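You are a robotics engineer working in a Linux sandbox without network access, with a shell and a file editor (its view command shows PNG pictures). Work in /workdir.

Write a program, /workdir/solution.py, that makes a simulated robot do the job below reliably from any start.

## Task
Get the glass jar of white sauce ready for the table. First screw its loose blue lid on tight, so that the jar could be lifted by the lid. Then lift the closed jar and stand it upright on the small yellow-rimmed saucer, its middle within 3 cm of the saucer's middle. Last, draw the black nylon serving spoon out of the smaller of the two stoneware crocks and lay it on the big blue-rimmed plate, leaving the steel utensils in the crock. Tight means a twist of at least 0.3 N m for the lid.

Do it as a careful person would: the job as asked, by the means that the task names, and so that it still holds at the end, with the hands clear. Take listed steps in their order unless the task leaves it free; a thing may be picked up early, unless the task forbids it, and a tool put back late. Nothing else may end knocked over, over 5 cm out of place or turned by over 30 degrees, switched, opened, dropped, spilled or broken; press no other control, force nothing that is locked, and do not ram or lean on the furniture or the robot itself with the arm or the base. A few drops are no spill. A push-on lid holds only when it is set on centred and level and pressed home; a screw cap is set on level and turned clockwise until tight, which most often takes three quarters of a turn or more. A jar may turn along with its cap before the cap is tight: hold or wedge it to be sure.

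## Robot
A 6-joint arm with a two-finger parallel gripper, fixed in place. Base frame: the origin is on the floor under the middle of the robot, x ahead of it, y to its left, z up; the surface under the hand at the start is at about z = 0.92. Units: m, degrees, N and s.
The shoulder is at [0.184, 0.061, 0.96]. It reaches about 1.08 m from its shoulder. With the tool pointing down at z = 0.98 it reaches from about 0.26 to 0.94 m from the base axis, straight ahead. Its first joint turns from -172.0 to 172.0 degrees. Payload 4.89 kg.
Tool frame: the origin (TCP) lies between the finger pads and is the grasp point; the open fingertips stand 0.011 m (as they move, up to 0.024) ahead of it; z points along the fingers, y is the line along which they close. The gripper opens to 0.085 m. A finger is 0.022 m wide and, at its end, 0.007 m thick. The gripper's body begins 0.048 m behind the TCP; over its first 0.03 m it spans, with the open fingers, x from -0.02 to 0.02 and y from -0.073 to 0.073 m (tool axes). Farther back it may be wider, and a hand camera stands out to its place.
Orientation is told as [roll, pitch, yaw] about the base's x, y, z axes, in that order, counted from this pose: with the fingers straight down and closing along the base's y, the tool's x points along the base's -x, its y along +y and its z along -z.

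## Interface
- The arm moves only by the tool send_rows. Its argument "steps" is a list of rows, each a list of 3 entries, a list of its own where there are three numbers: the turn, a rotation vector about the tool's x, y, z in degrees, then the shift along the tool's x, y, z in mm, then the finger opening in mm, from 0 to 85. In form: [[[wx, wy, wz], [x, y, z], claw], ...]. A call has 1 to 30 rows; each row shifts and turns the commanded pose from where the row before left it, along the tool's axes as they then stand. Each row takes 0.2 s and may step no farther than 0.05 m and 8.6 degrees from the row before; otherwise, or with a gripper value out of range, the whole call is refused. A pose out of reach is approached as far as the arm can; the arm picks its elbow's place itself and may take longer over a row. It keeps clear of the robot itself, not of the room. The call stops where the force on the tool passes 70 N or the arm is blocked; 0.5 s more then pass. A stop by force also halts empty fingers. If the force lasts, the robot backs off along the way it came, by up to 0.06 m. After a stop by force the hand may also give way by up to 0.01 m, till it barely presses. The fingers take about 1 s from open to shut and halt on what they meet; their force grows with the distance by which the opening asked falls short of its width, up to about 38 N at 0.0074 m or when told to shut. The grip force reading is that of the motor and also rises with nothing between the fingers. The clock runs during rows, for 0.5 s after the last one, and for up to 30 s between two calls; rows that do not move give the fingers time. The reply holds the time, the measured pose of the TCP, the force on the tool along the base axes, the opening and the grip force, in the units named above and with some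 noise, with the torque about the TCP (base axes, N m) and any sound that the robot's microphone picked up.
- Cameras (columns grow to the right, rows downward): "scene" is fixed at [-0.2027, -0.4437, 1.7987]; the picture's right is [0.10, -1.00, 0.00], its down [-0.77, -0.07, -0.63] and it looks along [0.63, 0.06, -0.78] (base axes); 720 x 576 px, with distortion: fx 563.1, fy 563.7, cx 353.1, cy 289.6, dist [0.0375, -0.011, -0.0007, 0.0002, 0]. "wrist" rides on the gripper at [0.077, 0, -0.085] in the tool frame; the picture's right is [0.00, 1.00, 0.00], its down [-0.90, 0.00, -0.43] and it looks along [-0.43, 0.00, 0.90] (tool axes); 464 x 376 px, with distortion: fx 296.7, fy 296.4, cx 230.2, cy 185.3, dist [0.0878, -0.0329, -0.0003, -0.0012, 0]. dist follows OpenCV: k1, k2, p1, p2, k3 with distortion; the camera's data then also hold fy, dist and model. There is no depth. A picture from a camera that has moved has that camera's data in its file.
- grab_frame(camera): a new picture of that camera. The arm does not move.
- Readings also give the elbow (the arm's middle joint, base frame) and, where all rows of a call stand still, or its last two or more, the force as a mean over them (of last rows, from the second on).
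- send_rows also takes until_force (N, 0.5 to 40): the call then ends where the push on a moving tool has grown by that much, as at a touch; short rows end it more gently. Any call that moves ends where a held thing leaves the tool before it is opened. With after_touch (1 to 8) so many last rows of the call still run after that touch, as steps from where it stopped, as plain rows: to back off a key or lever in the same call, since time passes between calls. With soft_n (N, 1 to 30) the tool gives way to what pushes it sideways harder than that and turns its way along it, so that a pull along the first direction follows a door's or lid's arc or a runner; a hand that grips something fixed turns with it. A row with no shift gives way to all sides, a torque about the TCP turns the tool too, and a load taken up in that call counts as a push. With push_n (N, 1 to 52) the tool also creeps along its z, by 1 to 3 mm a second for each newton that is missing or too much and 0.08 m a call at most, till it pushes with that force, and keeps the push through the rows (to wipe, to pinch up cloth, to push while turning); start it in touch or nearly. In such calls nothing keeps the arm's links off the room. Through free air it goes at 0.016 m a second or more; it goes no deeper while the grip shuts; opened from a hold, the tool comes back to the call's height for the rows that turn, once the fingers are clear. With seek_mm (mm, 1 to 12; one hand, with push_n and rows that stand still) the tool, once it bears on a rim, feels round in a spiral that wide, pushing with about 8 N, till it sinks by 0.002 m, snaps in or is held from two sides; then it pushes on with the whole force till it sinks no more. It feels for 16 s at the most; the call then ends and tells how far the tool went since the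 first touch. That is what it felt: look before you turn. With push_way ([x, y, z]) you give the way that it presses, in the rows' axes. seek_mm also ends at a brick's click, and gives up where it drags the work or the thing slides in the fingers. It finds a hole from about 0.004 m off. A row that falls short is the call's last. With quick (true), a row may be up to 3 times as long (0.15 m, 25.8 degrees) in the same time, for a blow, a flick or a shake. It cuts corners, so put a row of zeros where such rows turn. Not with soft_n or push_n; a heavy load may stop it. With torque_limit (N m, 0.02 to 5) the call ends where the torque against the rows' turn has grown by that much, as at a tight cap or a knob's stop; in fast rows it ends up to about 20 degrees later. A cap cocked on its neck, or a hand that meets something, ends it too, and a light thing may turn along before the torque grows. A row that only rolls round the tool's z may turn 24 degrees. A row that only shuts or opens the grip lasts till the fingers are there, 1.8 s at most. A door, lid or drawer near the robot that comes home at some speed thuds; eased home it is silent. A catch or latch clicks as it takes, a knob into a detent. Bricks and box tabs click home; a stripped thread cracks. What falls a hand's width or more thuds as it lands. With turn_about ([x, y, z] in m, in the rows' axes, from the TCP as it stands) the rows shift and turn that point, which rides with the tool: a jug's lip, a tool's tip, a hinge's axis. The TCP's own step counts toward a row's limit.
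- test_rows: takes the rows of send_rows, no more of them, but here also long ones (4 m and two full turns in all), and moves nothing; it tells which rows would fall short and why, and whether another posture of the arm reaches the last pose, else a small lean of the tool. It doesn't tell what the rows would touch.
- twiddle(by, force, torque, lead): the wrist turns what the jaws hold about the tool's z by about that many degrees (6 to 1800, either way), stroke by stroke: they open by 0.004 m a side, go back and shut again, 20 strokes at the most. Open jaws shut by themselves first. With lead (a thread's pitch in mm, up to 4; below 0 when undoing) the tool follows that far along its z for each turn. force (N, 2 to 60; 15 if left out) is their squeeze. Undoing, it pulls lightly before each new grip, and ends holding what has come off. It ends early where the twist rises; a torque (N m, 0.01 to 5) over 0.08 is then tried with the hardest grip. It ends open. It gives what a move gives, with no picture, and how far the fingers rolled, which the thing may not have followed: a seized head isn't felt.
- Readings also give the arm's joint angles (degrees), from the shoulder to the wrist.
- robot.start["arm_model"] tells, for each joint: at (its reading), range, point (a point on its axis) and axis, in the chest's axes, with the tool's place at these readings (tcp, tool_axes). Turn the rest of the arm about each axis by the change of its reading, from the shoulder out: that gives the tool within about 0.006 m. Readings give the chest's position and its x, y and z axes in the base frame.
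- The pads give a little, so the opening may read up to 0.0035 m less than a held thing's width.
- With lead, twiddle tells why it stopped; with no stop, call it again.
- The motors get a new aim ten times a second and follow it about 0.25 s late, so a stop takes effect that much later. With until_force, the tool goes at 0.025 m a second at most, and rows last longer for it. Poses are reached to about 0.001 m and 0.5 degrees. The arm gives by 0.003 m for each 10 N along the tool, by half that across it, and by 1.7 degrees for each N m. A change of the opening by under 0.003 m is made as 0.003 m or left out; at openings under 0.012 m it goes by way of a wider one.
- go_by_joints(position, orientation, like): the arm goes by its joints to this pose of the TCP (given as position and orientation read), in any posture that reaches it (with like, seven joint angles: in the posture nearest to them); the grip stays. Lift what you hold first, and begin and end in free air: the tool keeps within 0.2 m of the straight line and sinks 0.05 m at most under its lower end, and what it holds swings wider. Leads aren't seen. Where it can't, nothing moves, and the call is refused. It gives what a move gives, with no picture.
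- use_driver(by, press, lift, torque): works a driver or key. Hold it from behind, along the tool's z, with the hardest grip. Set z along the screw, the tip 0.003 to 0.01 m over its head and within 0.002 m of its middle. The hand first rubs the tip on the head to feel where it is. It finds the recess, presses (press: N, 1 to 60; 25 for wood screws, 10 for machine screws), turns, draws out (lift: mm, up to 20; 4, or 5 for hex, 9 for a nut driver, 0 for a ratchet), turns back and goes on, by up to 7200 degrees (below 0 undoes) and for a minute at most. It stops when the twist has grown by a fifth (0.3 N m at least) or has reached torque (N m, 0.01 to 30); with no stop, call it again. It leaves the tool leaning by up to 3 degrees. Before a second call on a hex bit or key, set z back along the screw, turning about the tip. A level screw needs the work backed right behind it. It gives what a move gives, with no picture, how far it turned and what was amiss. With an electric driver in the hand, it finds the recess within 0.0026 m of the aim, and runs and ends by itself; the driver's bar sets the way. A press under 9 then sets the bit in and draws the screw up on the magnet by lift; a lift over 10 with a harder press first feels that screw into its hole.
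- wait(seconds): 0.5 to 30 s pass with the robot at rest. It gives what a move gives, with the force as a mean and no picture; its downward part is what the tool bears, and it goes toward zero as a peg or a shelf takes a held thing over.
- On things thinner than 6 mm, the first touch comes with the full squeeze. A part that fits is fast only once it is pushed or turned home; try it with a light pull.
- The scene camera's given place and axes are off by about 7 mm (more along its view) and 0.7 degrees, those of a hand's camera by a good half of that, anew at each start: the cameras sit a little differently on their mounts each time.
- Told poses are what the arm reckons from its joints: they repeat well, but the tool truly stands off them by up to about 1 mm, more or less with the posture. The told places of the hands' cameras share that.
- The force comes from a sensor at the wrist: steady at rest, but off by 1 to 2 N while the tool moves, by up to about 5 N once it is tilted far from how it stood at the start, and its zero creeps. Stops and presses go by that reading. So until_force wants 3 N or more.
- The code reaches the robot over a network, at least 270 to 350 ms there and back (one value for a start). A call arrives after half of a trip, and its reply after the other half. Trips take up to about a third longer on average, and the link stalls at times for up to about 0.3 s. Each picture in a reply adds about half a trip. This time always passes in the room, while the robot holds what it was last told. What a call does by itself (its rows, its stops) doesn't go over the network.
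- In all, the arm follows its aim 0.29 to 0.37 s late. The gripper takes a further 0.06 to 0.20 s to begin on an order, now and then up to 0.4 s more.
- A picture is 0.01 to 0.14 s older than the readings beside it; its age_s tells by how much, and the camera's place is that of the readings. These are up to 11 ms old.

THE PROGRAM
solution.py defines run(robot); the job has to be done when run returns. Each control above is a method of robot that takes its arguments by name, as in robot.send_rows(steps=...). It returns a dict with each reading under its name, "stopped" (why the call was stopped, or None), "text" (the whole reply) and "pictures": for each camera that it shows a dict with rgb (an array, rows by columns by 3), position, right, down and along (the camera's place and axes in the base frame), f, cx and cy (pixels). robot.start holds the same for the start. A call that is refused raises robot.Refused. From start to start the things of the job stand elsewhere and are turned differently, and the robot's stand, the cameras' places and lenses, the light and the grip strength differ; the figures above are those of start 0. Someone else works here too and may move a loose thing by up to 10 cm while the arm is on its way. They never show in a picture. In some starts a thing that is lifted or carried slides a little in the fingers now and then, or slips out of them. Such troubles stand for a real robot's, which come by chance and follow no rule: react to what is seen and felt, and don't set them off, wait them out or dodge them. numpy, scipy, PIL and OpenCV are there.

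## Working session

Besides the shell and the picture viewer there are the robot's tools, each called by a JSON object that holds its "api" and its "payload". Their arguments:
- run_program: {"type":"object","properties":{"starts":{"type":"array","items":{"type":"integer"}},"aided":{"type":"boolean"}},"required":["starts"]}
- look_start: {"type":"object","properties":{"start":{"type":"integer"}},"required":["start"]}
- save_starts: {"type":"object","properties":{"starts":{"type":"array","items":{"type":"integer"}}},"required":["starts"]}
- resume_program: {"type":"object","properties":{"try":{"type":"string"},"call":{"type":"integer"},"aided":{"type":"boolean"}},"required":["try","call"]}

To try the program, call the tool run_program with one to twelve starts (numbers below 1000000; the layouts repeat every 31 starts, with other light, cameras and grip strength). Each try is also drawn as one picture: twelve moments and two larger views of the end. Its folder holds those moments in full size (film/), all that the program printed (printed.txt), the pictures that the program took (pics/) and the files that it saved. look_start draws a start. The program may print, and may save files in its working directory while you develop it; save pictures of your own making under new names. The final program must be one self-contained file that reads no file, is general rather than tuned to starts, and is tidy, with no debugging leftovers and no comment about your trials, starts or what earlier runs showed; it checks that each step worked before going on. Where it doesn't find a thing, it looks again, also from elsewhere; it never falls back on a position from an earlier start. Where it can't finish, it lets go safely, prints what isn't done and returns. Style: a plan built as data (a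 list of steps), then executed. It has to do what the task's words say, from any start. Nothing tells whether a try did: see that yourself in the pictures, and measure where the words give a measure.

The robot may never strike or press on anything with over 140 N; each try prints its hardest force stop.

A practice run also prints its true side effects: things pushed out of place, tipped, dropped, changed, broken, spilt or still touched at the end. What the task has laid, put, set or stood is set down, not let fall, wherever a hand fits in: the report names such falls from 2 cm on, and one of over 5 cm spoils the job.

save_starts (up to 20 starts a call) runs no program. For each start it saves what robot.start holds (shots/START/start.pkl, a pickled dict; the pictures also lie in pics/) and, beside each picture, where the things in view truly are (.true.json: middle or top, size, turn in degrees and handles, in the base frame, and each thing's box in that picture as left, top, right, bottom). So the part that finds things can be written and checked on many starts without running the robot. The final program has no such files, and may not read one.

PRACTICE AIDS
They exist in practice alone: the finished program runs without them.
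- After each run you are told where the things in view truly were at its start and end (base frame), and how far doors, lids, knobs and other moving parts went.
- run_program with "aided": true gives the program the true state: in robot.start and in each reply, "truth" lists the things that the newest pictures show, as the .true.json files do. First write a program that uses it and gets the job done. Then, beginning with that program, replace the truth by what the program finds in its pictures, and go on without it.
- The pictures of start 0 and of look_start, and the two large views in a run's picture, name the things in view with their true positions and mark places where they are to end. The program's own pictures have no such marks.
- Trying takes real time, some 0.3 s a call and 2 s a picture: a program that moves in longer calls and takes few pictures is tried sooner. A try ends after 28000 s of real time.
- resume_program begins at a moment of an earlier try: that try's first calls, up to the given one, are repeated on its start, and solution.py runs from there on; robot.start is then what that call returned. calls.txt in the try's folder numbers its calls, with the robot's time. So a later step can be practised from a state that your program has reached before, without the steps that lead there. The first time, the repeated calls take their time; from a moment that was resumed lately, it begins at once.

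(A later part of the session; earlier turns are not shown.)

{"api": "run_program", "payload": {"starts": [500,501,502,503,504,505,506,507,508,509,510,511]}}

```text
start 500: the program ran to its end; ended at 324 s after 222 calls; force stops 0; side effects: none; picture: runs/064_start500/film.png
truly, at the start (base frame, m): jar of pasta sauce middle [0.371, -0.627, 0.999], turned -21.0 degrees; saucer middle [0.258, -0.781, 0.929], turned -124.0 degrees; serving spoon middle [0.685, -0.696, 1.077], turned -130.0 degrees; dinner plate middle [0.506, -0.397, 0.932], turned 62.0 degrees; lid middle [0.155, -0.552, 0.927], turned 135.0 degrees
truly, at the end (base frame, m): jar of pasta sauce middle [0.257, -0.782, 1.006], turned -45.0 degrees; saucer middle [0.258, -0.781, 0.929], turned -124.0 degrees; serving spoon middle [0.492, -0.369, 0.948], turned -58.0 degrees; dinner plate middle [0.505, -0.397, 0.932], turned 62.0 degrees; slotted turner middle [0.671, -0.646, 1.073], turned 116.0 degrees; serving spoon middle [0.717, -0.654, 1.064], turned 0.0 degrees; slotted turner middle [0.811, -0.577, 1.091], turned -152.0 degrees; small stoneware crock middle [0.694, -0.666, 1.016], turned 135.0 degrees; spatula middle [0.855, -0.519, 1.07], turned 29.0 degrees; big stoneware crock middle [0.84, -0.55, 1.023], turned 135.0 degrees; poppy mug middle [0.719, -0.697, 1.473], turned -135.0 degrees; poppy mug middle [0.824, -0.591, 1.473], turned -133.0 degrees
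truly, parts that move: blind cord pull turns from -1 (shut) to 40 (open) degrees: 0 at the start, 0 to 0 on the way, 0 at the end; hot tap turns from 0 (shut) to 80 (open) degrees: 0 at the start, 0 to 0 on the way, 0 at the end; tap spout turns from -45 (shut) to 45 (open) degrees: 0 at the start, 0 to 0 on the way, 0 at the end
Done: the closed jar stands on the saucer and the black spoon lies on the plate.

start 501: the program ran to its end; ended at 304 s after 205 calls; force stops 0; side effects: none; picture: runs/064_start501/film.png
truly, at the start (base frame, m): jar of pasta sauce middle [0.485, -0.597, 0.999], turned 127.0 degrees; saucer middle [0.236, -0.683, 0.929], turned 176.0 degrees; serving spoon middle [0.685, -0.696, 1.077], turned -130.0 degrees; dinner plate middle [0.591, -0.27, 0.932], turned -164.0 degrees; lid middle [0.257, -0.45, 0.927], turned 135.0 degrees
truly, at the end (base frame, m): jar of pasta sauce middle [0.237, -0.683, 1.006], turned 92.0 degrees; serving spoon middle [0.57, -0.244, 0.948], turned -29.0 degrees; dinner plate middle [0.591, -0.27, 0.932], turned -164.0 degrees; spatula middle [0.855, -0.519, 1.07], turned 29.0 degrees; slotted turner middle [0.81, -0.576, 1.092], turned -153.0 degrees; slotted turner middle [0.672, -0.646, 1.073], turned 115.0 degrees; big stoneware crock middle [0.84, -0.55, 1.023], turned 135.0 degrees; serving spoon middle [0.716, -0.652, 1.064], turned 2.0 degrees; small stoneware crock middle [0.695, -0.667, 1.016], turned 134.0 degrees; poppy mug middle [0.824, -0.591, 1.473], turned -133.0 degrees
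truly, parts that move: hot tap turns from 0 (shut) to 80 (open) degrees: 0 at the start, 0 to 0 on the way, 0 at the end
Done: the closed jar stands on the saucer and the black spoon lies on the plate.

start 502: the program ran to its end; ended at 281 s after 171 calls; force stops 0; side effects: none; picture: runs/064_start502/film.png
truly, at the start (base frame, m): jar of pasta sauce middle [0.453, -0.373, 0.999], turned -92.0 degrees; saucer middle [0.185, -0.516, 0.929], turned -62.0 degrees; serving spoon middle [0.685, -0.626, 1.077], turned -130.0 degrees; dinner plate middle [0.544, -0.137, 0.932], turned 133.0 degrees; lid middle [0.277, -0.359, 0.927], turned 135.0 degrees
truly, at the end (base frame, m): jar of pasta sauce middle [0.185, -0.516, 1.006], turned -139.0 degrees; saucer middle [0.185, -0.516, 0.929], turned -62.0 degrees; serving spoon middle [0.519, -0.132, 0.948], turned -11.0 degrees; dinner plate middle [0.544, -0.137, 0.932], turned 133.0 degrees; spatula middle [0.855, -0.449, 1.07], turned 29.0 degrees; slotted turner middle [0.811, -0.507, 1.092], turned -152.0 degrees; big stoneware crock middle [0.84, -0.479, 1.023], turned 135.0 degrees; slotted turner middle [0.671, -0.575, 1.073], turned 116.0 degrees
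Done: the closed jar stands on the saucer and the black spoon lies on the plate.

start 503: the program ran to its end; ended at 409 s after 232 calls; force stops 0; side effects: none; picture: runs/064_start503/film.png
truly, at the start (base frame, m): jar of pasta sauce middle [0.418, -0.441, 0.999], turned 106.0 degrees; saucer middle [0.392, -0.617, 0.929], turned 49.0 degrees; serving spoon middle [0.649, -0.59, 1.077], turned -130.0 degrees; dinner plate middle [0.643, -0.092, 0.932], turned 135.0 degrees; lid middle [0.325, -0.24, 0.927], turned 135.0 degrees
truly, at the end (base frame, m): jar of pasta sauce middle [0.393, -0.618, 1.006], turned 82.0 degrees; saucer middle [0.392, -0.617, 0.929], turned 49.0 degrees; serving spoon middle [0.634, -0.449, 0.93], turned -33.0 degrees; dinner plate middle [0.643, -0.092, 0.932], turned 135.0 degrees; slotted turner middle [0.653, -0.543, 1.077], turned 101.0 degrees; serving spoon middle [0.681, -0.549, 1.064], turned -1.0 degrees; small stoneware crock middle [0.659, -0.56, 1.016], turned 135.0 degrees; slotted turner middle [0.775, -0.468, 1.09], turned -153.0 degrees; lid middle [0.393, -0.618, 1.082], turned -158.0 degrees; spatula middle [0.82, -0.413, 1.069], turned 29.0 degrees; big stoneware crock middle [0.805, -0.444, 1.023], turned 135.0 degrees; poppy mug middle [0.684, -0.591, 1.473], turned -135.0 degrees; poppy mug middle [0.789, -0.485, 1.473], turned -133.0 degrees
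truly, parts that move: hot tap turns from 0 (shut) to 80 (open) degrees: 0 at the start, 0 to 0 on the way, 0 at the end
lay the spoon on the plate: the held thing slipped out of the fingers
lay the spoon on the plate: there is no clear way for the arm
lay the spoon on the plate: there is no clear way for the arm
lay the spoon on the plate: there is no clear way for the arm
Not done: have the spoon in the hand; lay the spoon on the plate; check the spoon on the plate.

start 504: the program ran to its end; ended at 300 s after 200 calls; force stops 0; side effects: none; picture: runs/064_start504/film.png
truly, at the start (base frame, m): jar of pasta sauce middle [0.317, -0.489, 0.999], turned 5.0 degrees; saucer middle [0.048, -0.564, 0.929], turned -95.0 degrees; serving spoon middle [0.614, -0.626, 1.077], turned -130.0 degrees; dinner plate middle [0.576, -0.16, 0.932], turned 135.0 degrees; lid middle [0.257, -0.308, 0.927], turned 135.0 degrees
truly, at the end (base frame, m): jar of pasta sauce middle [0.047, -0.565, 1.006], turned -38.0 degrees; saucer middle [0.048, -0.564, 0.929], turned -95.0 degrees; serving spoon middle [0.545, -0.137, 0.948], turned -26.0 degrees; dinner plate middle [0.576, -0.16, 0.932], turned 135.0 degrees; spatula middle [0.785, -0.449, 1.069], turned 29.0 degrees; slotted turner middle [0.739, -0.503, 1.09], turned -153.0 degrees; big stoneware crock middle [0.769, -0.479, 1.023], turned 135.0 degrees; serving spoon middle [0.647, -0.585, 1.064], turned -1.0 degrees; small stoneware crock middle [0.624, -0.596, 1.016], turned 134.0 degrees
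truly, parts that move: sink-side top drawer slides from 0 (shut) to 420 (open) mm: 0 at the start, 0 to 0 on the way, 0 at the end
Done: the closed jar stands on the saucer and the black spoon lies on the plate.

start 505: the program ran to its end; ended at 294 s after 177 calls; force stops 0; side effects: none; picture: runs/064_start505/film.png
truly, at the start (base frame, m): jar of pasta sauce middle [0.508, -0.392, 0.999], turned 2.0 degrees; saucer middle [0.095, -0.531, 0.929], turned -87.0 degrees; serving spoon middle [0.649, -0.661, 1.077], turned -130.0 degrees; dinner plate middle [0.61, -0.197, 0.932], turned 135.0 degrees
truly, at the end (base frame, m): jar of pasta sauce middle [0.095, -0.532, 1.006], turned -59.0 degrees; saucer middle [0.095, -0.531, 0.929], turned -87.0 degrees; serving spoon middle [0.586, -0.176, 0.948], turned -25.0 degrees; dinner plate middle [0.61, -0.197, 0.932], turned 135.0 degrees; spatula middle [0.82, -0.484, 1.07], turned 29.0 degrees; slotted turner middle [0.774, -0.538, 1.09], turned -153.0 degrees; big stoneware crock middle [0.805, -0.515, 1.023], turned 135.0 degrees; slotted turner middle [0.635, -0.611, 1.073], turned 116.0 degrees; serving spoon middle [0.682, -0.619, 1.064], turned 0.0 degrees; small stoneware crock middle [0.659, -0.631, 1.016], turned 135.0 degrees
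truly, parts that move: sink-side top drawer slides from 0 (shut) to 420 (open) mm: 0 at the start, 0 to 0 on the way, 0 at the end; blind cord pull turns from -1 (shut) to 40 (open) degrees: 0 at the start, 0 to 0 on the way, 0 at the end
Done: the closed jar stands on the saucer and the black spoon lies on the plate.

start 506: the program ran to its end; ended at 330 s after 196 calls; force stops 0; side effects: none; picture: runs/064_start506/film.png
truly, at the start (base frame, m): jar of pasta sauce middle [0.444, -0.573, 0.999], turned -122.0 degrees; saucer middle [0.236, -0.703, 0.929], turned 17.0 degrees; serving spoon middle [0.72, -0.661, 1.077], turned -130.0 degrees; dinner plate middle [0.529, -0.371, 0.932], turned 39.0 degrees; lid middle [0.285, -0.469, 0.927], turned 135.0 degrees
truly, at the end (base frame, m): jar of pasta sauce middle [0.236, -0.702, 1.006], turned -155.0 degrees; saucer middle [0.236, -0.703, 0.929], turned 17.0 degrees; serving spoon middle [0.509, -0.343, 0.947], turned -52.0 degrees; dinner plate middle [0.529, -0.371, 0.932], turned 39.0 degrees; slotted turner middle [0.706, -0.611, 1.073], turned 116.0 degrees; serving spoon middle [0.752, -0.618, 1.064], turned 0.0 degrees; slotted turner middle [0.848, -0.545, 1.092], turned -151.0 degrees; small stoneware crock middle [0.73, -0.631, 1.016], turned 135.0 degrees; spatula middle [0.891, -0.484, 1.07], turned 29.0 degrees; big stoneware crock middle [0.875, -0.515, 1.023], turned 135.0 degrees; poppy mug middle [0.755, -0.662, 1.473], turned -135.0 degrees
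truly, parts that move: sink-side top drawer slides from 0 (shut) to 420 (open) mm: 0 at the start, 0 to 0 on the way, 0 at the end; blind cord pull turns from -1 (shut) to 40 (open) degrees: 0 at the start, 0 to 0 on the way, 0 at the end
stand the jar on the saucer: the held thing slipped out of the fingers
Done: the closed jar stands on the saucer and the black spoon lies on the plate.

start 507: the program ran to its end; ended at 306 s after 187 calls; force stops 0; side effects: none; picture: runs/064_start507/film.png
truly, at the start (base frame, m): jar of pasta sauce middle [0.487, -0.45, 0.999], turned 6.0 degrees; saucer middle [0.366, -0.717, 0.929], turned 9.0 degrees; serving spoon middle [0.685, -0.626, 1.077], turned -130.0 degrees; dinner plate middle [0.573, -0.185, 0.932], turned -39.0 degrees; lid middle [0.255, -0.382, 0.927], turned 135.0 degrees
truly, at the end (base frame, m): jar of pasta sauce middle [0.366, -0.717, 1.006], turned -28.0 degrees; saucer middle [0.366, -0.717, 0.929], turned 9.0 degrees; serving spoon middle [0.538, -0.177, 0.948], turned -16.0 degrees; dinner plate middle [0.573, -0.185, 0.932], turned -39.0 degrees; spatula middle [0.855, -0.449, 1.069], turned 29.0 degrees; slotted turner middle [0.81, -0.504, 1.091], turned -153.0 degrees; big stoneware crock middle [0.84, -0.479, 1.023], turned 135.0 degrees; slotted turner middle [0.671, -0.575, 1.073], turned 116.0 degrees; serving spoon middle [0.717, -0.583, 1.064], turned 0.0 degrees; small stoneware crock middle [0.694, -0.595, 1.016], turned 135.0 degrees
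truly, parts that move: hot tap turns from 0 (shut) to 80 (open) degrees: 0 at the start, 0 to 0 on the way, 0 at the end; tap spout turns from -45 (shut) to 45 (open) degrees: 0 at the start, 0 to 0 on the way, 0 at the end
Done: the closed jar stands on the saucer and the black spoon lies on the plate.

start 508: the program ran to its end; ended at 307 s after 205 calls; force stops 0; side effects: none; picture: runs/064_start508/film.png
truly, at the start (base frame, m): jar of pasta sauce middle [0.293, -0.381, 0.999], turned -48.0 degrees; saucer middle [0.185, -0.697, 0.929], turned -56.0 degrees; serving spoon middle [0.649, -0.661, 1.077], turned -130.0 degrees; dinner plate middle [0.537, -0.257, 0.932], turned -87.0 degrees; lid middle [0.243, -0.498, 0.927], turned 135.0 degrees
truly, at the end (base frame, m): jar of pasta sauce middle [0.185, -0.695, 1.006], turned -83.0 degrees; saucer middle [0.185, -0.697, 0.929], turned -56.0 degrees; serving spoon middle [0.513, -0.237, 0.948], turned -36.0 degrees; dinner plate middle [0.537, -0.257, 0.932], turned -87.0 degrees; spatula middle [0.82, -0.484, 1.07], turned 29.0 degrees; slotted turner middle [0.777, -0.543, 1.092], turned -152.0 degrees; slotted turner middle [0.635, -0.611, 1.073], turned 116.0 degrees; serving spoon middle [0.681, -0.616, 1.064], turned 2.0 degrees; big stoneware crock middle [0.805, -0.515, 1.023], turned 135.0 degrees; small stoneware crock middle [0.659, -0.631, 1.016], turned 135.0 degrees; poppy mug middle [0.789, -0.556, 1.473], turned -133.0 degrees
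truly, parts that move: hot tap turns from 0 (shut) to 80 (open) degrees: 0 at the start, 0 to 0 on the way, 0 at the end; tap spout turns from -45 (shut) to 45 (open) degrees: 0 at the start, 0 to 0 on the way, 0 at the end; blind cord pull turns from -1 (shut) to 40 (open) degrees: 0 at the start, 0 to 0 on the way, 0 at the end
Done: the closed jar stands on the saucer and the black spoon lies on the plate.

start 509: the program ran to its end; ended at 299 s after 204 calls; force stops 0; side effects: none; picture: runs/064_start509/film.png
truly, at the start (base frame, m): jar of pasta sauce middle [0.462, -0.537, 0.999], turned 6.0 degrees; saucer middle [0.313, -0.619, 0.929], turned -43.0 degrees; serving spoon middle [0.685, -0.626, 1.077], turned -130.0 degrees; dinner plate middle [0.631, -0.255, 0.932], turned 44.0 degrees; lid middle [0.265, -0.371, 0.927], turned 135.0 degrees
truly, at the end (base frame, m): jar of pasta sauce middle [0.314, -0.622, 1.006], turned -21.0 degrees; saucer middle [0.313, -0.619, 0.929], turned -43.0 degrees; serving spoon middle [0.597, -0.232, 0.948], turned -7.0 degrees; dinner plate middle [0.631, -0.255, 0.932], turned 44.0 degrees; spatula middle [0.855, -0.449, 1.069], turned 29.0 degrees; slotted turner middle [0.808, -0.5, 1.09], turned -155.0 degrees; big stoneware crock middle [0.84, -0.479, 1.023], turned 135.0 degrees; slotted turner middle [0.671, -0.576, 1.073], turned 116.0 degrees; small stoneware crock middle [0.694, -0.595, 1.016], turned 135.0 degrees; poppy mug middle [0.824, -0.52, 1.473], turned -133.0 degrees
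truly, parts that move: sink-side top drawer slides from 0 (shut) to 420 (open) mm: 0 at the start, 0 to 0 on the way, 0 at the end; hot tap turns from 0 (shut) to 80 (open) degrees: 0 at the start, 0 to 0 on the way, 0 at the end
Done: the closed jar stands on the saucer and the black spoon lies on the plate.

start 510: the program ran to its end; ended at 300 s after 179 calls; force stops 0; side effects: none; picture: runs/064_start510/film.png
truly, at the start (base frame, m): jar of pasta sauce middle [0.383, -0.59, 0.999], turned 59.0 degrees; saucer middle [0.056, -0.633, 0.929], turned 130.0 degrees; serving spoon middle [0.649, -0.661, 1.077], turned -130.0 degrees; dinner plate middle [0.524, -0.284, 0.932], turned 13.0 degrees
truly, at the end (base frame, m): jar of pasta sauce middle [0.131, -0.692, 1.006], turned 8.0 degrees; saucer middle [0.132, -0.691, 0.929], turned 130.0 degrees; serving spoon middle [0.506, -0.258, 0.948], turned -32.0 degrees; dinner plate middle [0.524, -0.284, 0.932], turned 13.0 degrees; slotted turner middle [0.636, -0.611, 1.073], turned 116.0 degrees; slotted turner middle [0.774, -0.539, 1.09], turned -153.0 degrees; spatula middle [0.82, -0.484, 1.07], turned 29.0 degrees; serving spoon middle [0.682, -0.619, 1.064], turned -1.0 degrees; big stoneware crock middle [0.805, -0.515, 1.023], turned 135.0 degrees; small stoneware crock middle [0.659, -0.631, 1.016], turned 135.0 degrees; poppy mug middle [0.789, -0.556, 1.473], turned -133.0 degrees
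truly, parts that move: blind cord pull turns from -1 (shut) to 40 (open) degrees: 0 at the start, 0 to 0 on the way, 0 at the end
Done: the closed jar stands on the saucer and the black spoon lies on the plate.

start 511: the program ran to its end; ended at 308 s after 162 calls; force stops 0; side effects: none; picture: runs/064_start511/film.png
truly, at the start (base frame, m): jar of pasta sauce middle [0.439, -0.388, 0.999], turned -130.0 degrees; saucer middle [0.086, -0.614, 0.929], turned -162.0 degrees; serving spoon middle [0.579, -0.661, 1.077], turned -130.0 degrees; dinner plate middle [0.532, -0.204, 0.932], turned 135.0 degrees
truly, at the end (base frame, m): jar of pasta sauce middle [0.086, -0.614, 1.006], turned 174.0 degrees; saucer middle [0.086, -0.614, 0.929], turned -162.0 degrees; serving spoon middle [0.51, -0.183, 0.948], turned -30.0 degrees; dinner plate middle [0.532, -0.204, 0.932], turned 135.0 degrees; spatula middle [0.749, -0.484, 1.07], turned 29.0 degrees; slotted turner middle [0.703, -0.537, 1.09], turned -154.0 degrees; big stoneware crock middle [0.734, -0.515, 1.023], turned 135.0 degrees; slotted turner middle [0.565, -0.611, 1.073], turned 116.0 degrees; serving spoon middle [0.612, -0.619, 1.064], turned -1.0 degrees; small stoneware crock middle [0.588, -0.631, 1.016], turned 135.0 degrees; coral pattern mug middle [0.829, -0.446, 1.473], turned -134.0 degrees
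truly, parts that move: sink-side top drawer slides from 0 (shut) to 420 (open) mm: 0 at the start, 0 to 0 on the way, 0 at the end
Done: the closed jar stands on the saucer and the black spoon lies on the plate.
```

View /workdir/runs/064_start503/film.png

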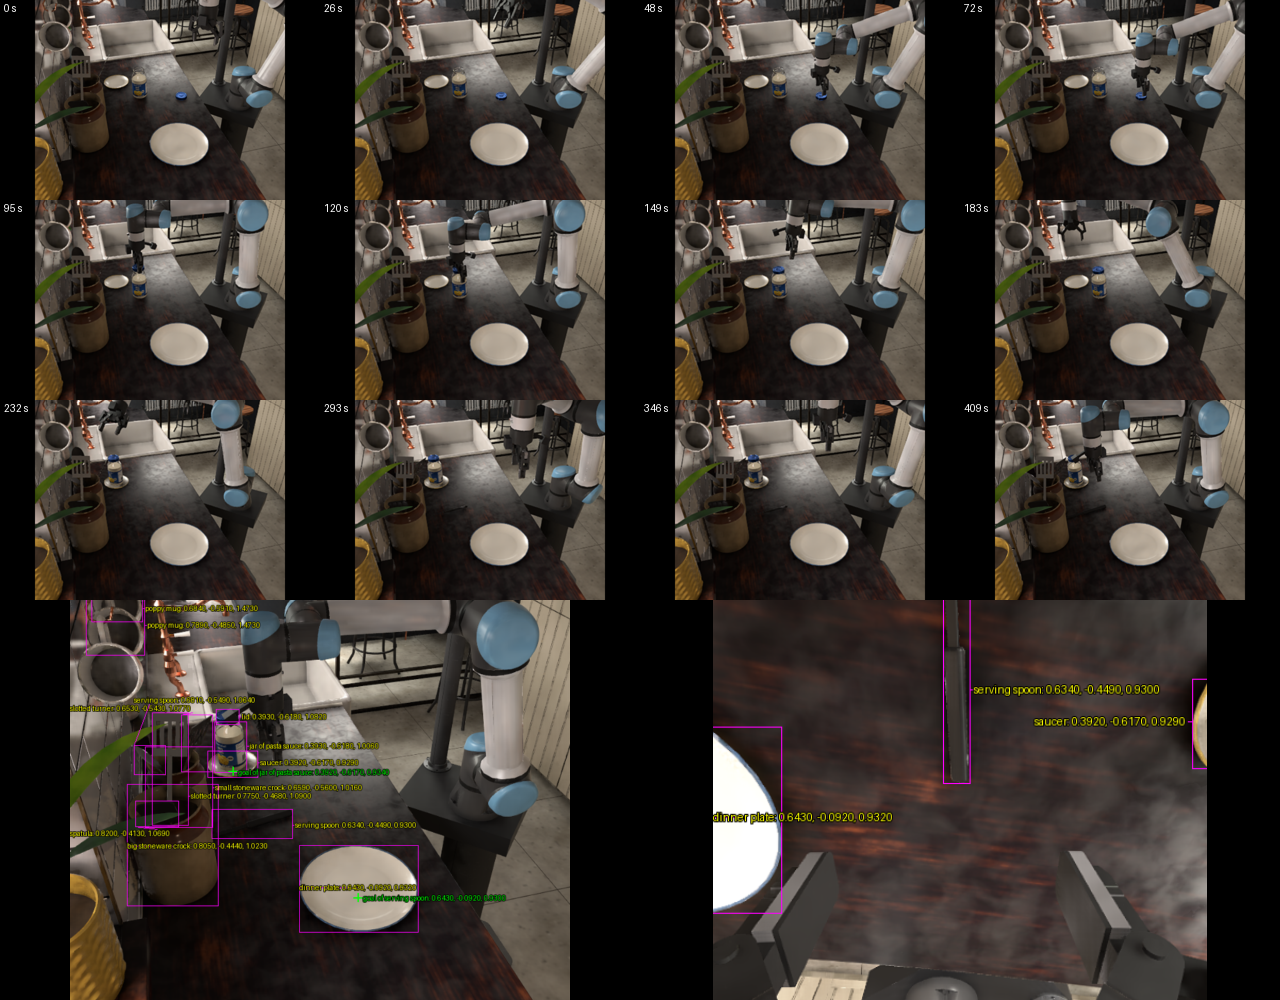

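```bash
cd /workdir && awk '$2>245' runs/064_start503/calls.txt | awk '{printf "%s %s %s; ",$1,$2,substr($4,1,4)}'; echo; ls runs/064_start503/pics | grep png | tail -10 | tr '\n' ' '
```

```text
162 248.4 send; 163 250.4 send; 164 256.1 send; 165 258.6 send; 166 259.0 test; 167 262.4 send; 168 263.6 send; 169 265.3 send; 170 267.2 send; 171 268.3 send; 172 270.0 send; 173 270.3 test; 174 273.8 send; 175 274.2 grab; 176 274.8 test; 177 277.7 send; 178 278.0 grab; 179 281.1 test; 180 281.6 test; 181 284.4 test; 182 286.3 send; 183 286.6 grab; 184 289.7 test; 185 292.6 send; 186 292.9 grab; 187 296.0 test; 188 298.3 send; 189 298.6 grab; 190 301.6 test; 191 306.7 send; 192 307.0 grab; 193 309.9 test; 194 312.8 send; 195 313.1 grab; 196 316.2 test; 197 318.5 send; 198 318.8 grab; 199 322.0 test; 200 324.1 send; 201 324.4 grab; 202 327.5 test; 203 333.0 send; 204 333.3 grab; 205 336.2 test; 206 338.9 send; 207 339.2 grab; 208 342.3 test; 209 345.8 send; 210 346.1 grab; 211 352.5 test; 212 355.0 send; 213 355.4 grab; 214 360.0 send; 215 361.4 test; 216 361.9 test; 217 367.4 send; 218 372.3 send; 219 373.4 send; 220 375.1 send; 221 377.0 send; 222 379.5 send; 223 382.2 send; 224 383.9 send; 225 385.0 send; 226 386.9 send; 227 393.8 send; 228 400.8 send; 229 402.3 send; 230 404.6 send; 231 405.7 send; 232 409.2 send; 
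219_wrist.png 222_wrist.png 225_wrist.png 229_wrist.png 232_wrist.png 235_wrist.png 239_wrist.png 242_wrist.png 246_wrist.png 249_wrist.png 
```

```bash
cd /workdir && cmp solution.py final_v5.py && wc -l src/*.py && cat mk.sh && cat src/a_head.py
```

```text
  358 src/a_head.py
   53 src/b_stub.py
  397 src/b_vision.py
  789 src/c_job.py
   12 src/z_askew.py
   46 src/z_debug.py
   13 src/z_draw.py
   17 src/z_drop.py
   57 src/z_eyes.py
   11 src/z_jar.py
   10 src/z_move.py
    9 src/z_res.py
 1772 total
#!/bin/bash
# usage: mk.sh stub|debug|final
cd /workdir
case $1 in
 drop) cat src/a_head.py src/b_vision.py src/c_job.py src/z_debug.py src/z_eyes.py src/z_drop.py > solution.py;;
 askew) cat src/a_head.py src/b_vision.py src/c_job.py src/z_debug.py src/z_eyes.py src/z_askew.py > solution.py;;
 move) cat src/a_head.py src/b_vision.py src/c_job.py src/z_debug.py src/z_eyes.py src/z_move.py > solution.py;;
 jar) cat src/a_head.py src/b_vision.py src/c_job.py src/z_debug.py src/z_eyes.py src/z_jar.py > solution.py;;
 res) cat src/a_head.py src/b_vision.py src/c_job.py src/z_debug.py src/z_eyes.py src/z_res.py > solution.py;;
 debug) cat src/a_head.py src/b_vision.py src/c_job.py src/z_debug.py src/z_eyes.py > solution.py;;
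 final) cat src/a_head.py src/b_vision.py src/c_job.py > solution.py;;
esac
python3 -c "import solution"
"""Screw the lid on the sauce jar, stand the jar on the saucer, lay the black spoon on the plate.

All lengths are in metres and all angles in degrees, in the robot's base frame unless a name says
otherwise. The job is the list PLAN at the end of the file; run() works through it.
"""
from collections import Counter, namedtuple
from contextlib import suppress
from copy import copy

import cv2
import numpy as np
from scipy.fft import fft2, ifft2
from scipy.ndimage import gaussian_filter, grey_closing, map_coordinates
from scipy.optimize import least_squares
from scipy.spatial.distance import cdist
from scipy.spatial.transform import Rotation

# ---------------------------------------------------------------- the things and the hand

COUNTER_Z = 0.92
LID_RADIUS, LID_HEIGHT = 0.0303, 0.014
JAR_RADIUS, CLOSED_JAR_HEIGHT = 0.038, 0.162
LID_RESTING_HEIGHT = 0.164              # top of a lid that sits on the neck, not yet screwed down
LID_PERCHED_HEIGHT = 0.172              # and of one that stands on the neck's rim, off centre
PLATE_FLOOR = 0.010
SPOON_LENGTH, SPOON_MIDDLE = 0.338, 0.125       # its middle lies this far from the middle of its bowl
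BOWL_HALF = np.array([0.044, 0.0265, 0.0045])   # half length, width and thickness of the spoon's bowl
SHAFT_END, SHAFT_HALF, GRIP_HALF = 0.177, 0.0045, 0.0085        # its handle widens this far from the bowl
NECK = 0.055                            # the spoon is held this far from the middle of its bowl
SMALL_CROCK_HEIGHT, CROCK_FLOOR_RADIUS = 0.191, 0.052
WALL_GAP = 0.085                        # the crocks' middles stand at least this far before the wall
COUNTER_DEPTH = 0.58                    # and the counter reaches at least this far out from it
MUGS_Z, MUGS_DEPTH = COUNTER_Z + 0.47, 0.13     # mugs hang on that wall from this height on

# The room that each thing takes up, as upright cylinders: (part, radius, bottom, top).
BULK = {
    "jar": [("jar", JAR_RADIUS, 0, 0.17)],
    "saucer": [("saucer", 0.07, 0, 0.019)],
    "plate": [("plate", 0.125, 0, 0.024)],
    "crock": [("crock", 0.068, 0, 0.195), ("utensils", 0.09, 0.19, 0.25), ("utensils", 0.12, 0.25, 0.32)],
    "big crock": [("big crock", 0.082, 0, 0.21), ("utensils", 0.12, 0.21, 0.35)],
}

OPEN, SHUT = 85, 0                      # finger openings, mm
FINGER_HALF = 0.011                     # half a finger's width
PALM = 0.0475                           # the open hand bears on a lid this far behind the TCP
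CAMERA_PLACE = np.array([0.077, 0.0, -0.085])
CAMERA_AXES = np.column_stack([[0, 1, 0], [-0.9035, 0, -0.4287], [-0.4287, 0, 0.9035]])
WORK_POSTURE = [-45, -5, 0, 80, 75, 90, 0]      # elbow up, wrist down, roll in mid range
TRAVEL_Z = COUNTER_Z + 0.210            # the hand and a held lid pass over the jar at this height
HIGH_Z = COUNTER_Z + 0.39               # and over the utensils in the crocks at this one

TIGHT = 0.38                            # N m; the 0.3 that is asked for, with a margin
PALM_PUSH = 46                          # N; keeps the jar from turning along up to about 0.55 N m

UP = np.array([0.0, 0.0, 1.0])


class Setback(Exception):
    """A step did not work. `resume` names the step to go back to (default: the same one)."""

    def __init__(self, message, resume=None):
        super().__init__(message)
        self.resume = resume


class NoWay(Setback):
    """The arm cannot get there without coming too near to something."""


# ---------------------------------------------------------------- geometry

Pose = namedtuple("Pose", "p R")        # place of the TCP; the tool's axes as columns
TOOL_DOWN = np.diag([-1.0, 1.0, -1.0])


def unit(v):
    v = np.asarray(v, float)
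    return v / np.linalg.norm(v)


def turn(axis, degrees):
    return cv2.Rodrigues(unit(axis) * np.radians(degrees))[0]


def angle_between(R1, R2):
    return np.degrees(Rotation.from_matrix(R1.T @ R2).magnitude())


def at(xy, z):
    return np.array([xy[0], xy[1], z], float)


def heading(degrees):
    return np.array([np.cos(np.radians(degrees)), np.sin(np.radians(degrees)), 0.0])


def bearing(v):
    return np.degrees(np.arctan2(v[1], v[0]))


def wrapped(degrees):
    return (degrees + 180) % 360 - 180


def gap(a, b):
    """Level distance between two places."""
    return float(np.hypot(a[0] - b[0], a[1] - b[1]))


def basis(first, towards):
    """Right-handed axes: the first as given, the second as near to `towards` as it can be."""
    x = unit(first)
    y = unit(towards - x * (x @ towards))
    return np.column_stack([x, y, np.cross(x, y)])


def tool_axes(z, x_towards):
    return basis(z, x_towards)[:, [1, 2, 0]]


def down(side, lean=0):
    """Fingers down, with the hand's camera on the bearing `side`; a lean tips them towards that side."""
    return tool_axes(-UP, heading(side)) @ turn([0, 1, 0], lean)


def shifted(pose, shift):
    return Pose(pose.p + shift, pose.R)


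def camera_at(place, R):
    return Pose(place - R @ CAMERA_PLACE, R)


def camera_over(xy, z, side, lean=10, roll=0):
    """The hand's camera straight above a place; the lean brings that place well into its picture."""
    return camera_at(at(xy, z), down(side, lean) @ turn([1, 0, 0], roll))


def camera_facing(place, target):
    """The hand's camera aimed at a target, hanging under the hand."""
    along, lower, right = basis(target - place, UP).T
    axes = np.column_stack([-right, lower, along])
    return camera_at(place, Rotation.from_matrix(axes @ CAMERA_AXES.T).as_matrix())


def backed(pose, distance):
    return shifted(pose, -distance * pose.R[:, 2])


def at_height(pose, z):
    return Pose(at(pose.p, z), pose.R)


def raised(pose, z):
    return at_height(pose, max(pose.p[2], z))


def swung(pose, centre, R):
    return Pose(centre + R @ (pose.p - centre), R @ pose.R)


def line(start, goal, step=0.04, swing=8.0, long_way=False, around=None):
    """Poses on the way to the goal, each at most `step` and `swing` from the one before.

    The way is straight, or else an arc about the upright through the place `around`.
    """
    sweep, centre = 0.0, start.p
    if around is not None:
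        sweep, centre = wrapped(bearing(goal.p - around) - bearing(start.p - around)), around
    goal = swung(goal, centre, turn(UP, -sweep))
    rotation = Rotation.from_matrix(start.R.T @ goal.R).as_rotvec()
    if long_way:
        rotation = rotation * (1 - 2 * np.pi / max(np.linalg.norm(rotation), 1e-6))
    shift = goal.p - start.p
    length = np.hypot(np.linalg.norm(shift), np.radians(sweep) * max(gap(start.p, centre), gap(goal.p, centre)))
    count = int(np.ceil(max(1, length / step, (np.degrees(np.linalg.norm(rotation)) + abs(sweep)) / swing)))
    return [swung(Pose(start.p + shift * t, start.R @ cv2.Rodrigues(rotation * t)[0]), centre, turn(UP, sweep * t))
            for t in np.arange(1, count + 1) / count]


def polyline(poses, **pace):
    return [pose for a, b in zip(poses, poses[1:]) for pose in line(a, b, **pace)]


def beads(a, b, count, radius):
    """Balls (x, y, z, radius) along a rod."""
    return np.column_stack([np.linspace(a, b, count), np.full(count, radius)])


def seen_from(frame, pose):
    return Pose(frame.R.T @ (pose.p - frame.p), frame.R.T @ pose.R)


def placed(balls, pose):
    return np.column_stack([balls[:, :3] @ pose.R.T + pose.p, balls[:, 3]])


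# ---------------------------------------------------------------- the arm

def fingertips(opening):
    """How far the fingertips stand ahead of the TCP at this opening (m)."""
    return float(np.interp(opening, [0, 0.02, 0.042, 0.06, 0.07, 0.085],
                           [0.024, 0.024, 0.022, 0.0187, 0.016, 0.011]))


def hand_balls(opening):
    """The two fingers (three each), the hand's body and its camera (the last two) as balls in the tool frame."""
    half = opening / 2
    finger = [(0, half + 0.004, 0.008, 0.012), (0, half + 0.012, -0.025, 0.018),
              (0, 0.04 + 0.3 * half, -0.065, 0.022)]
    body = [(0, 0, -0.09, 0.04), (0, 0, -0.14, 0.045), (0, 0, -0.19, 0.045),
            (0.082, 0, -0.097, 0.028), (0.06, 0, -0.118, 0.02)]
    return np.array(finger + [(x, -y, z, r) for x, y, z, r in finger] + body)


class Linkage:
    """The arm's kinematics, to foresee reach, joint limits and where the links will be."""

    def __init__(self, start):
        model = start["arm_model"]
        origin, axes = np.array(start["chest position"]), np.array(start["chest axes"]).T
        self.zero = np.array(model["at"])
        self.low, self.high = np.array(model["range"]).T
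        self.points = np.array(model["point"]) @ axes.T + origin
        self.axes = np.array(model["axis"]) @ axes.T
        self.tool = Pose(axes @ model["tcp"] + origin, axes @ np.array(model["tool_axes"]).T)
        self.foot = at(self.points[0], 0)

    def forward(self, joints):
        """The tool's pose, and a point and the direction of each joint's axis."""
        R, t, points, axes = np.eye(3), np.zeros(3), [], []
        for point, axis, angle in zip(self.points, self.axes, np.radians(joints - self.zero)):
            points.append(R @ point + t)
            axes.append(R @ axis)
            Q = cv2.Rodrigues(axes[-1] * angle)[0]
            R, t = Q @ R, Q @ (t - points[-1]) + points[-1]
        return Pose(R @ self.tool.p + t, R @ self.tool.R), np.array(points), np.array(axes)

    def play(self, joints):
        """How far the joints are from their ends, and the wrist from flipping over (degrees)."""
        ends = np.minimum(joints - self.low, self.high - joints)[self.high > self.low]
        return min(ends.min(), 80 - abs(joints[5] - 90))

    def inverse(self, pose, joints):
        """Joint angles for the pose, near the given ones; None where it is out of reach."""
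        joints = np.array(joints, float)
        for _ in range(40):
            now, points, axes = self.forward(joints)
            error = np.r_[pose.p - now.p, 0.3 * Rotation.from_matrix(pose.R @ now.R.T).as_rotvec()]
            if np.linalg.norm(error) < 1e-3:
                return joints if self.play(joints) > 0 else None
            J = np.vstack([np.cross(axes, now.p - points).T, 0.3 * axes.T])
            change = J.T @ np.linalg.solve(J @ J.T + 1e-4 * np.eye(6), error)
            joints += np.degrees(change) / max(1.0, np.abs(change).max() / 0.3)
        return None

    def balls(self, joints):
        """The column and long links, and the wrist, as balls."""
        _, points, axes = self.forward(np.array(joints, float))
        shoulder, elbow, wrist1, wrist2, wrist3 = points[2:]
        across = axes[1]
        links = np.vstack([beads(points[0] - 0.15 * UP, points[0], 3, 0.08),
                           beads(shoulder, elbow, 9, 0.062),
                           beads(elbow - 0.13 * across, wrist1, 9, 0.05)])
        wrist = np.vstack([beads(wrist1 - 0.02 * across, wrist2, 4, 0.05), beads(wrist2, wrist3, 3, 0.05)])
        return links, wrist


class Arm:
    """Sends poses to the robot as rows and keeps track of the commanded pose and the readings."""

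    def __init__(self, robot):
        self.robot = robot
        self.linkage = Linkage(robot.start)
        self.reading = robot.start
        self.aim = self.pose
        self.opening = round(min(OPEN, 1000 * self.width))

    @property
    def pose(self):
        R = Rotation.from_euler("xyz", self.reading["orientation"], degrees=True).as_matrix()
        return Pose(np.array(self.reading["position"]), R @ TOOL_DOWN)

    @property
    def joints(self):
        return np.array(self.reading["joint angles"])

    @property
    def width(self):
        return self.reading["gripper_width"]

    @property
    def twist(self):
        """The torque against a clockwise turn of the downward tool (N m)."""
        return self.reading["ft_torque"][2]

    def _call(self, rows, aim, **options):
        self.reading = self.robot.send_rows(steps=rows, **options)
        pose = self.pose
        stopped = self.reading["stopped"]
        give = 0.002 + 0.0004 * np.linalg.norm(self.reading["force"])
        near = np.linalg.norm(pose.p - aim.p) < give and not stopped and "push_n" not in options
        self.aim = Pose(aim.p if near else pose.p, aim.R if angle_between(aim.R, pose.R) < 0.9 else pose.R)
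        if stopped and "left the tool" in stopped and self.opening == SHUT:
            raise Setback("the held thing slipped out of the fingers")
        return stopped

    def _rows(self, poses):
        return [[Rotation.from_matrix(last.R.T @ pose.R).as_rotvec(degrees=True).tolist(),
                 (1000 * last.R.T @ (pose.p - last.p)).tolist(), self.opening]
                for last, pose in zip([self.aim] + poses, poses)]

    def can_follow(self, poses):
        """Whether the robot finds these poses within reach and clear of its own body."""
        some = [poses[k] for k in np.linspace(0, len(poses) - 1, min(len(poses), 30)).round().astype(int)]
        return "row" not in str(self.robot.test_rows(steps=self._rows(some)).get("would fall short"))

    def send(self, poses, **options):
        """Go through the poses; gives the reason where the robot stopped short of the last."""
        for first in range(0, len(poses), 30):
            some = poses[first:first + 30]
            stopped = self._call(self._rows(some), some[-1], **options)
            if stopped:
                return stopped
        return None

    def follow(self, poses):
        stopped = self.send(poses)
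        if stopped or np.linalg.norm(self.pose.p - poses[-1].p) > 0.008:
            raise Setback(f"the arm did not get where it was sent ({stopped or 'it fell short'})")

    def go(self, goal, **pace):
        self.follow(line(self.aim, goal, **pace))

    def feel(self, shift, force, step=0.003):
        """Move by at most `shift` until something pushes back; tells whether it did."""
        return bool(self.send(line(self.aim, shifted(self.aim, shift), step), until_force=force))

    def press(self, push, degrees=0.0, rows=6, **options):
        """Push along the tool's z while rolling round it (clockwise, seen from above)."""
        aim = Pose(self.aim.p, self.aim.R @ turn(UP, degrees))
        return self._call([[[0, 0, degrees / rows], [0, 0, 0], self.opening]] * rows, aim, push_n=push, **options)

    def fingers(self, opening):
        self.opening = opening
        self._call([[[0, 0, 0], [0, 0, 0], opening]], self.aim)

    def burden(self):
        """The weight that the resting tool bears (N)."""
        self.reading = self.robot.wait(seconds=1.0)
        return -self.reading["force"][2]

    def change_posture(self, goal, joints):
        angles = Rotation.from_matrix(goal.R @ TOOL_DOWN).as_euler("xyz", degrees=True)
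        self.reading = self.robot.go_by_joints(position=goal.p.tolist(), orientation=angles.tolist(),
                                               like=[float(j) for j in joints])
        self.aim = self.pose
```

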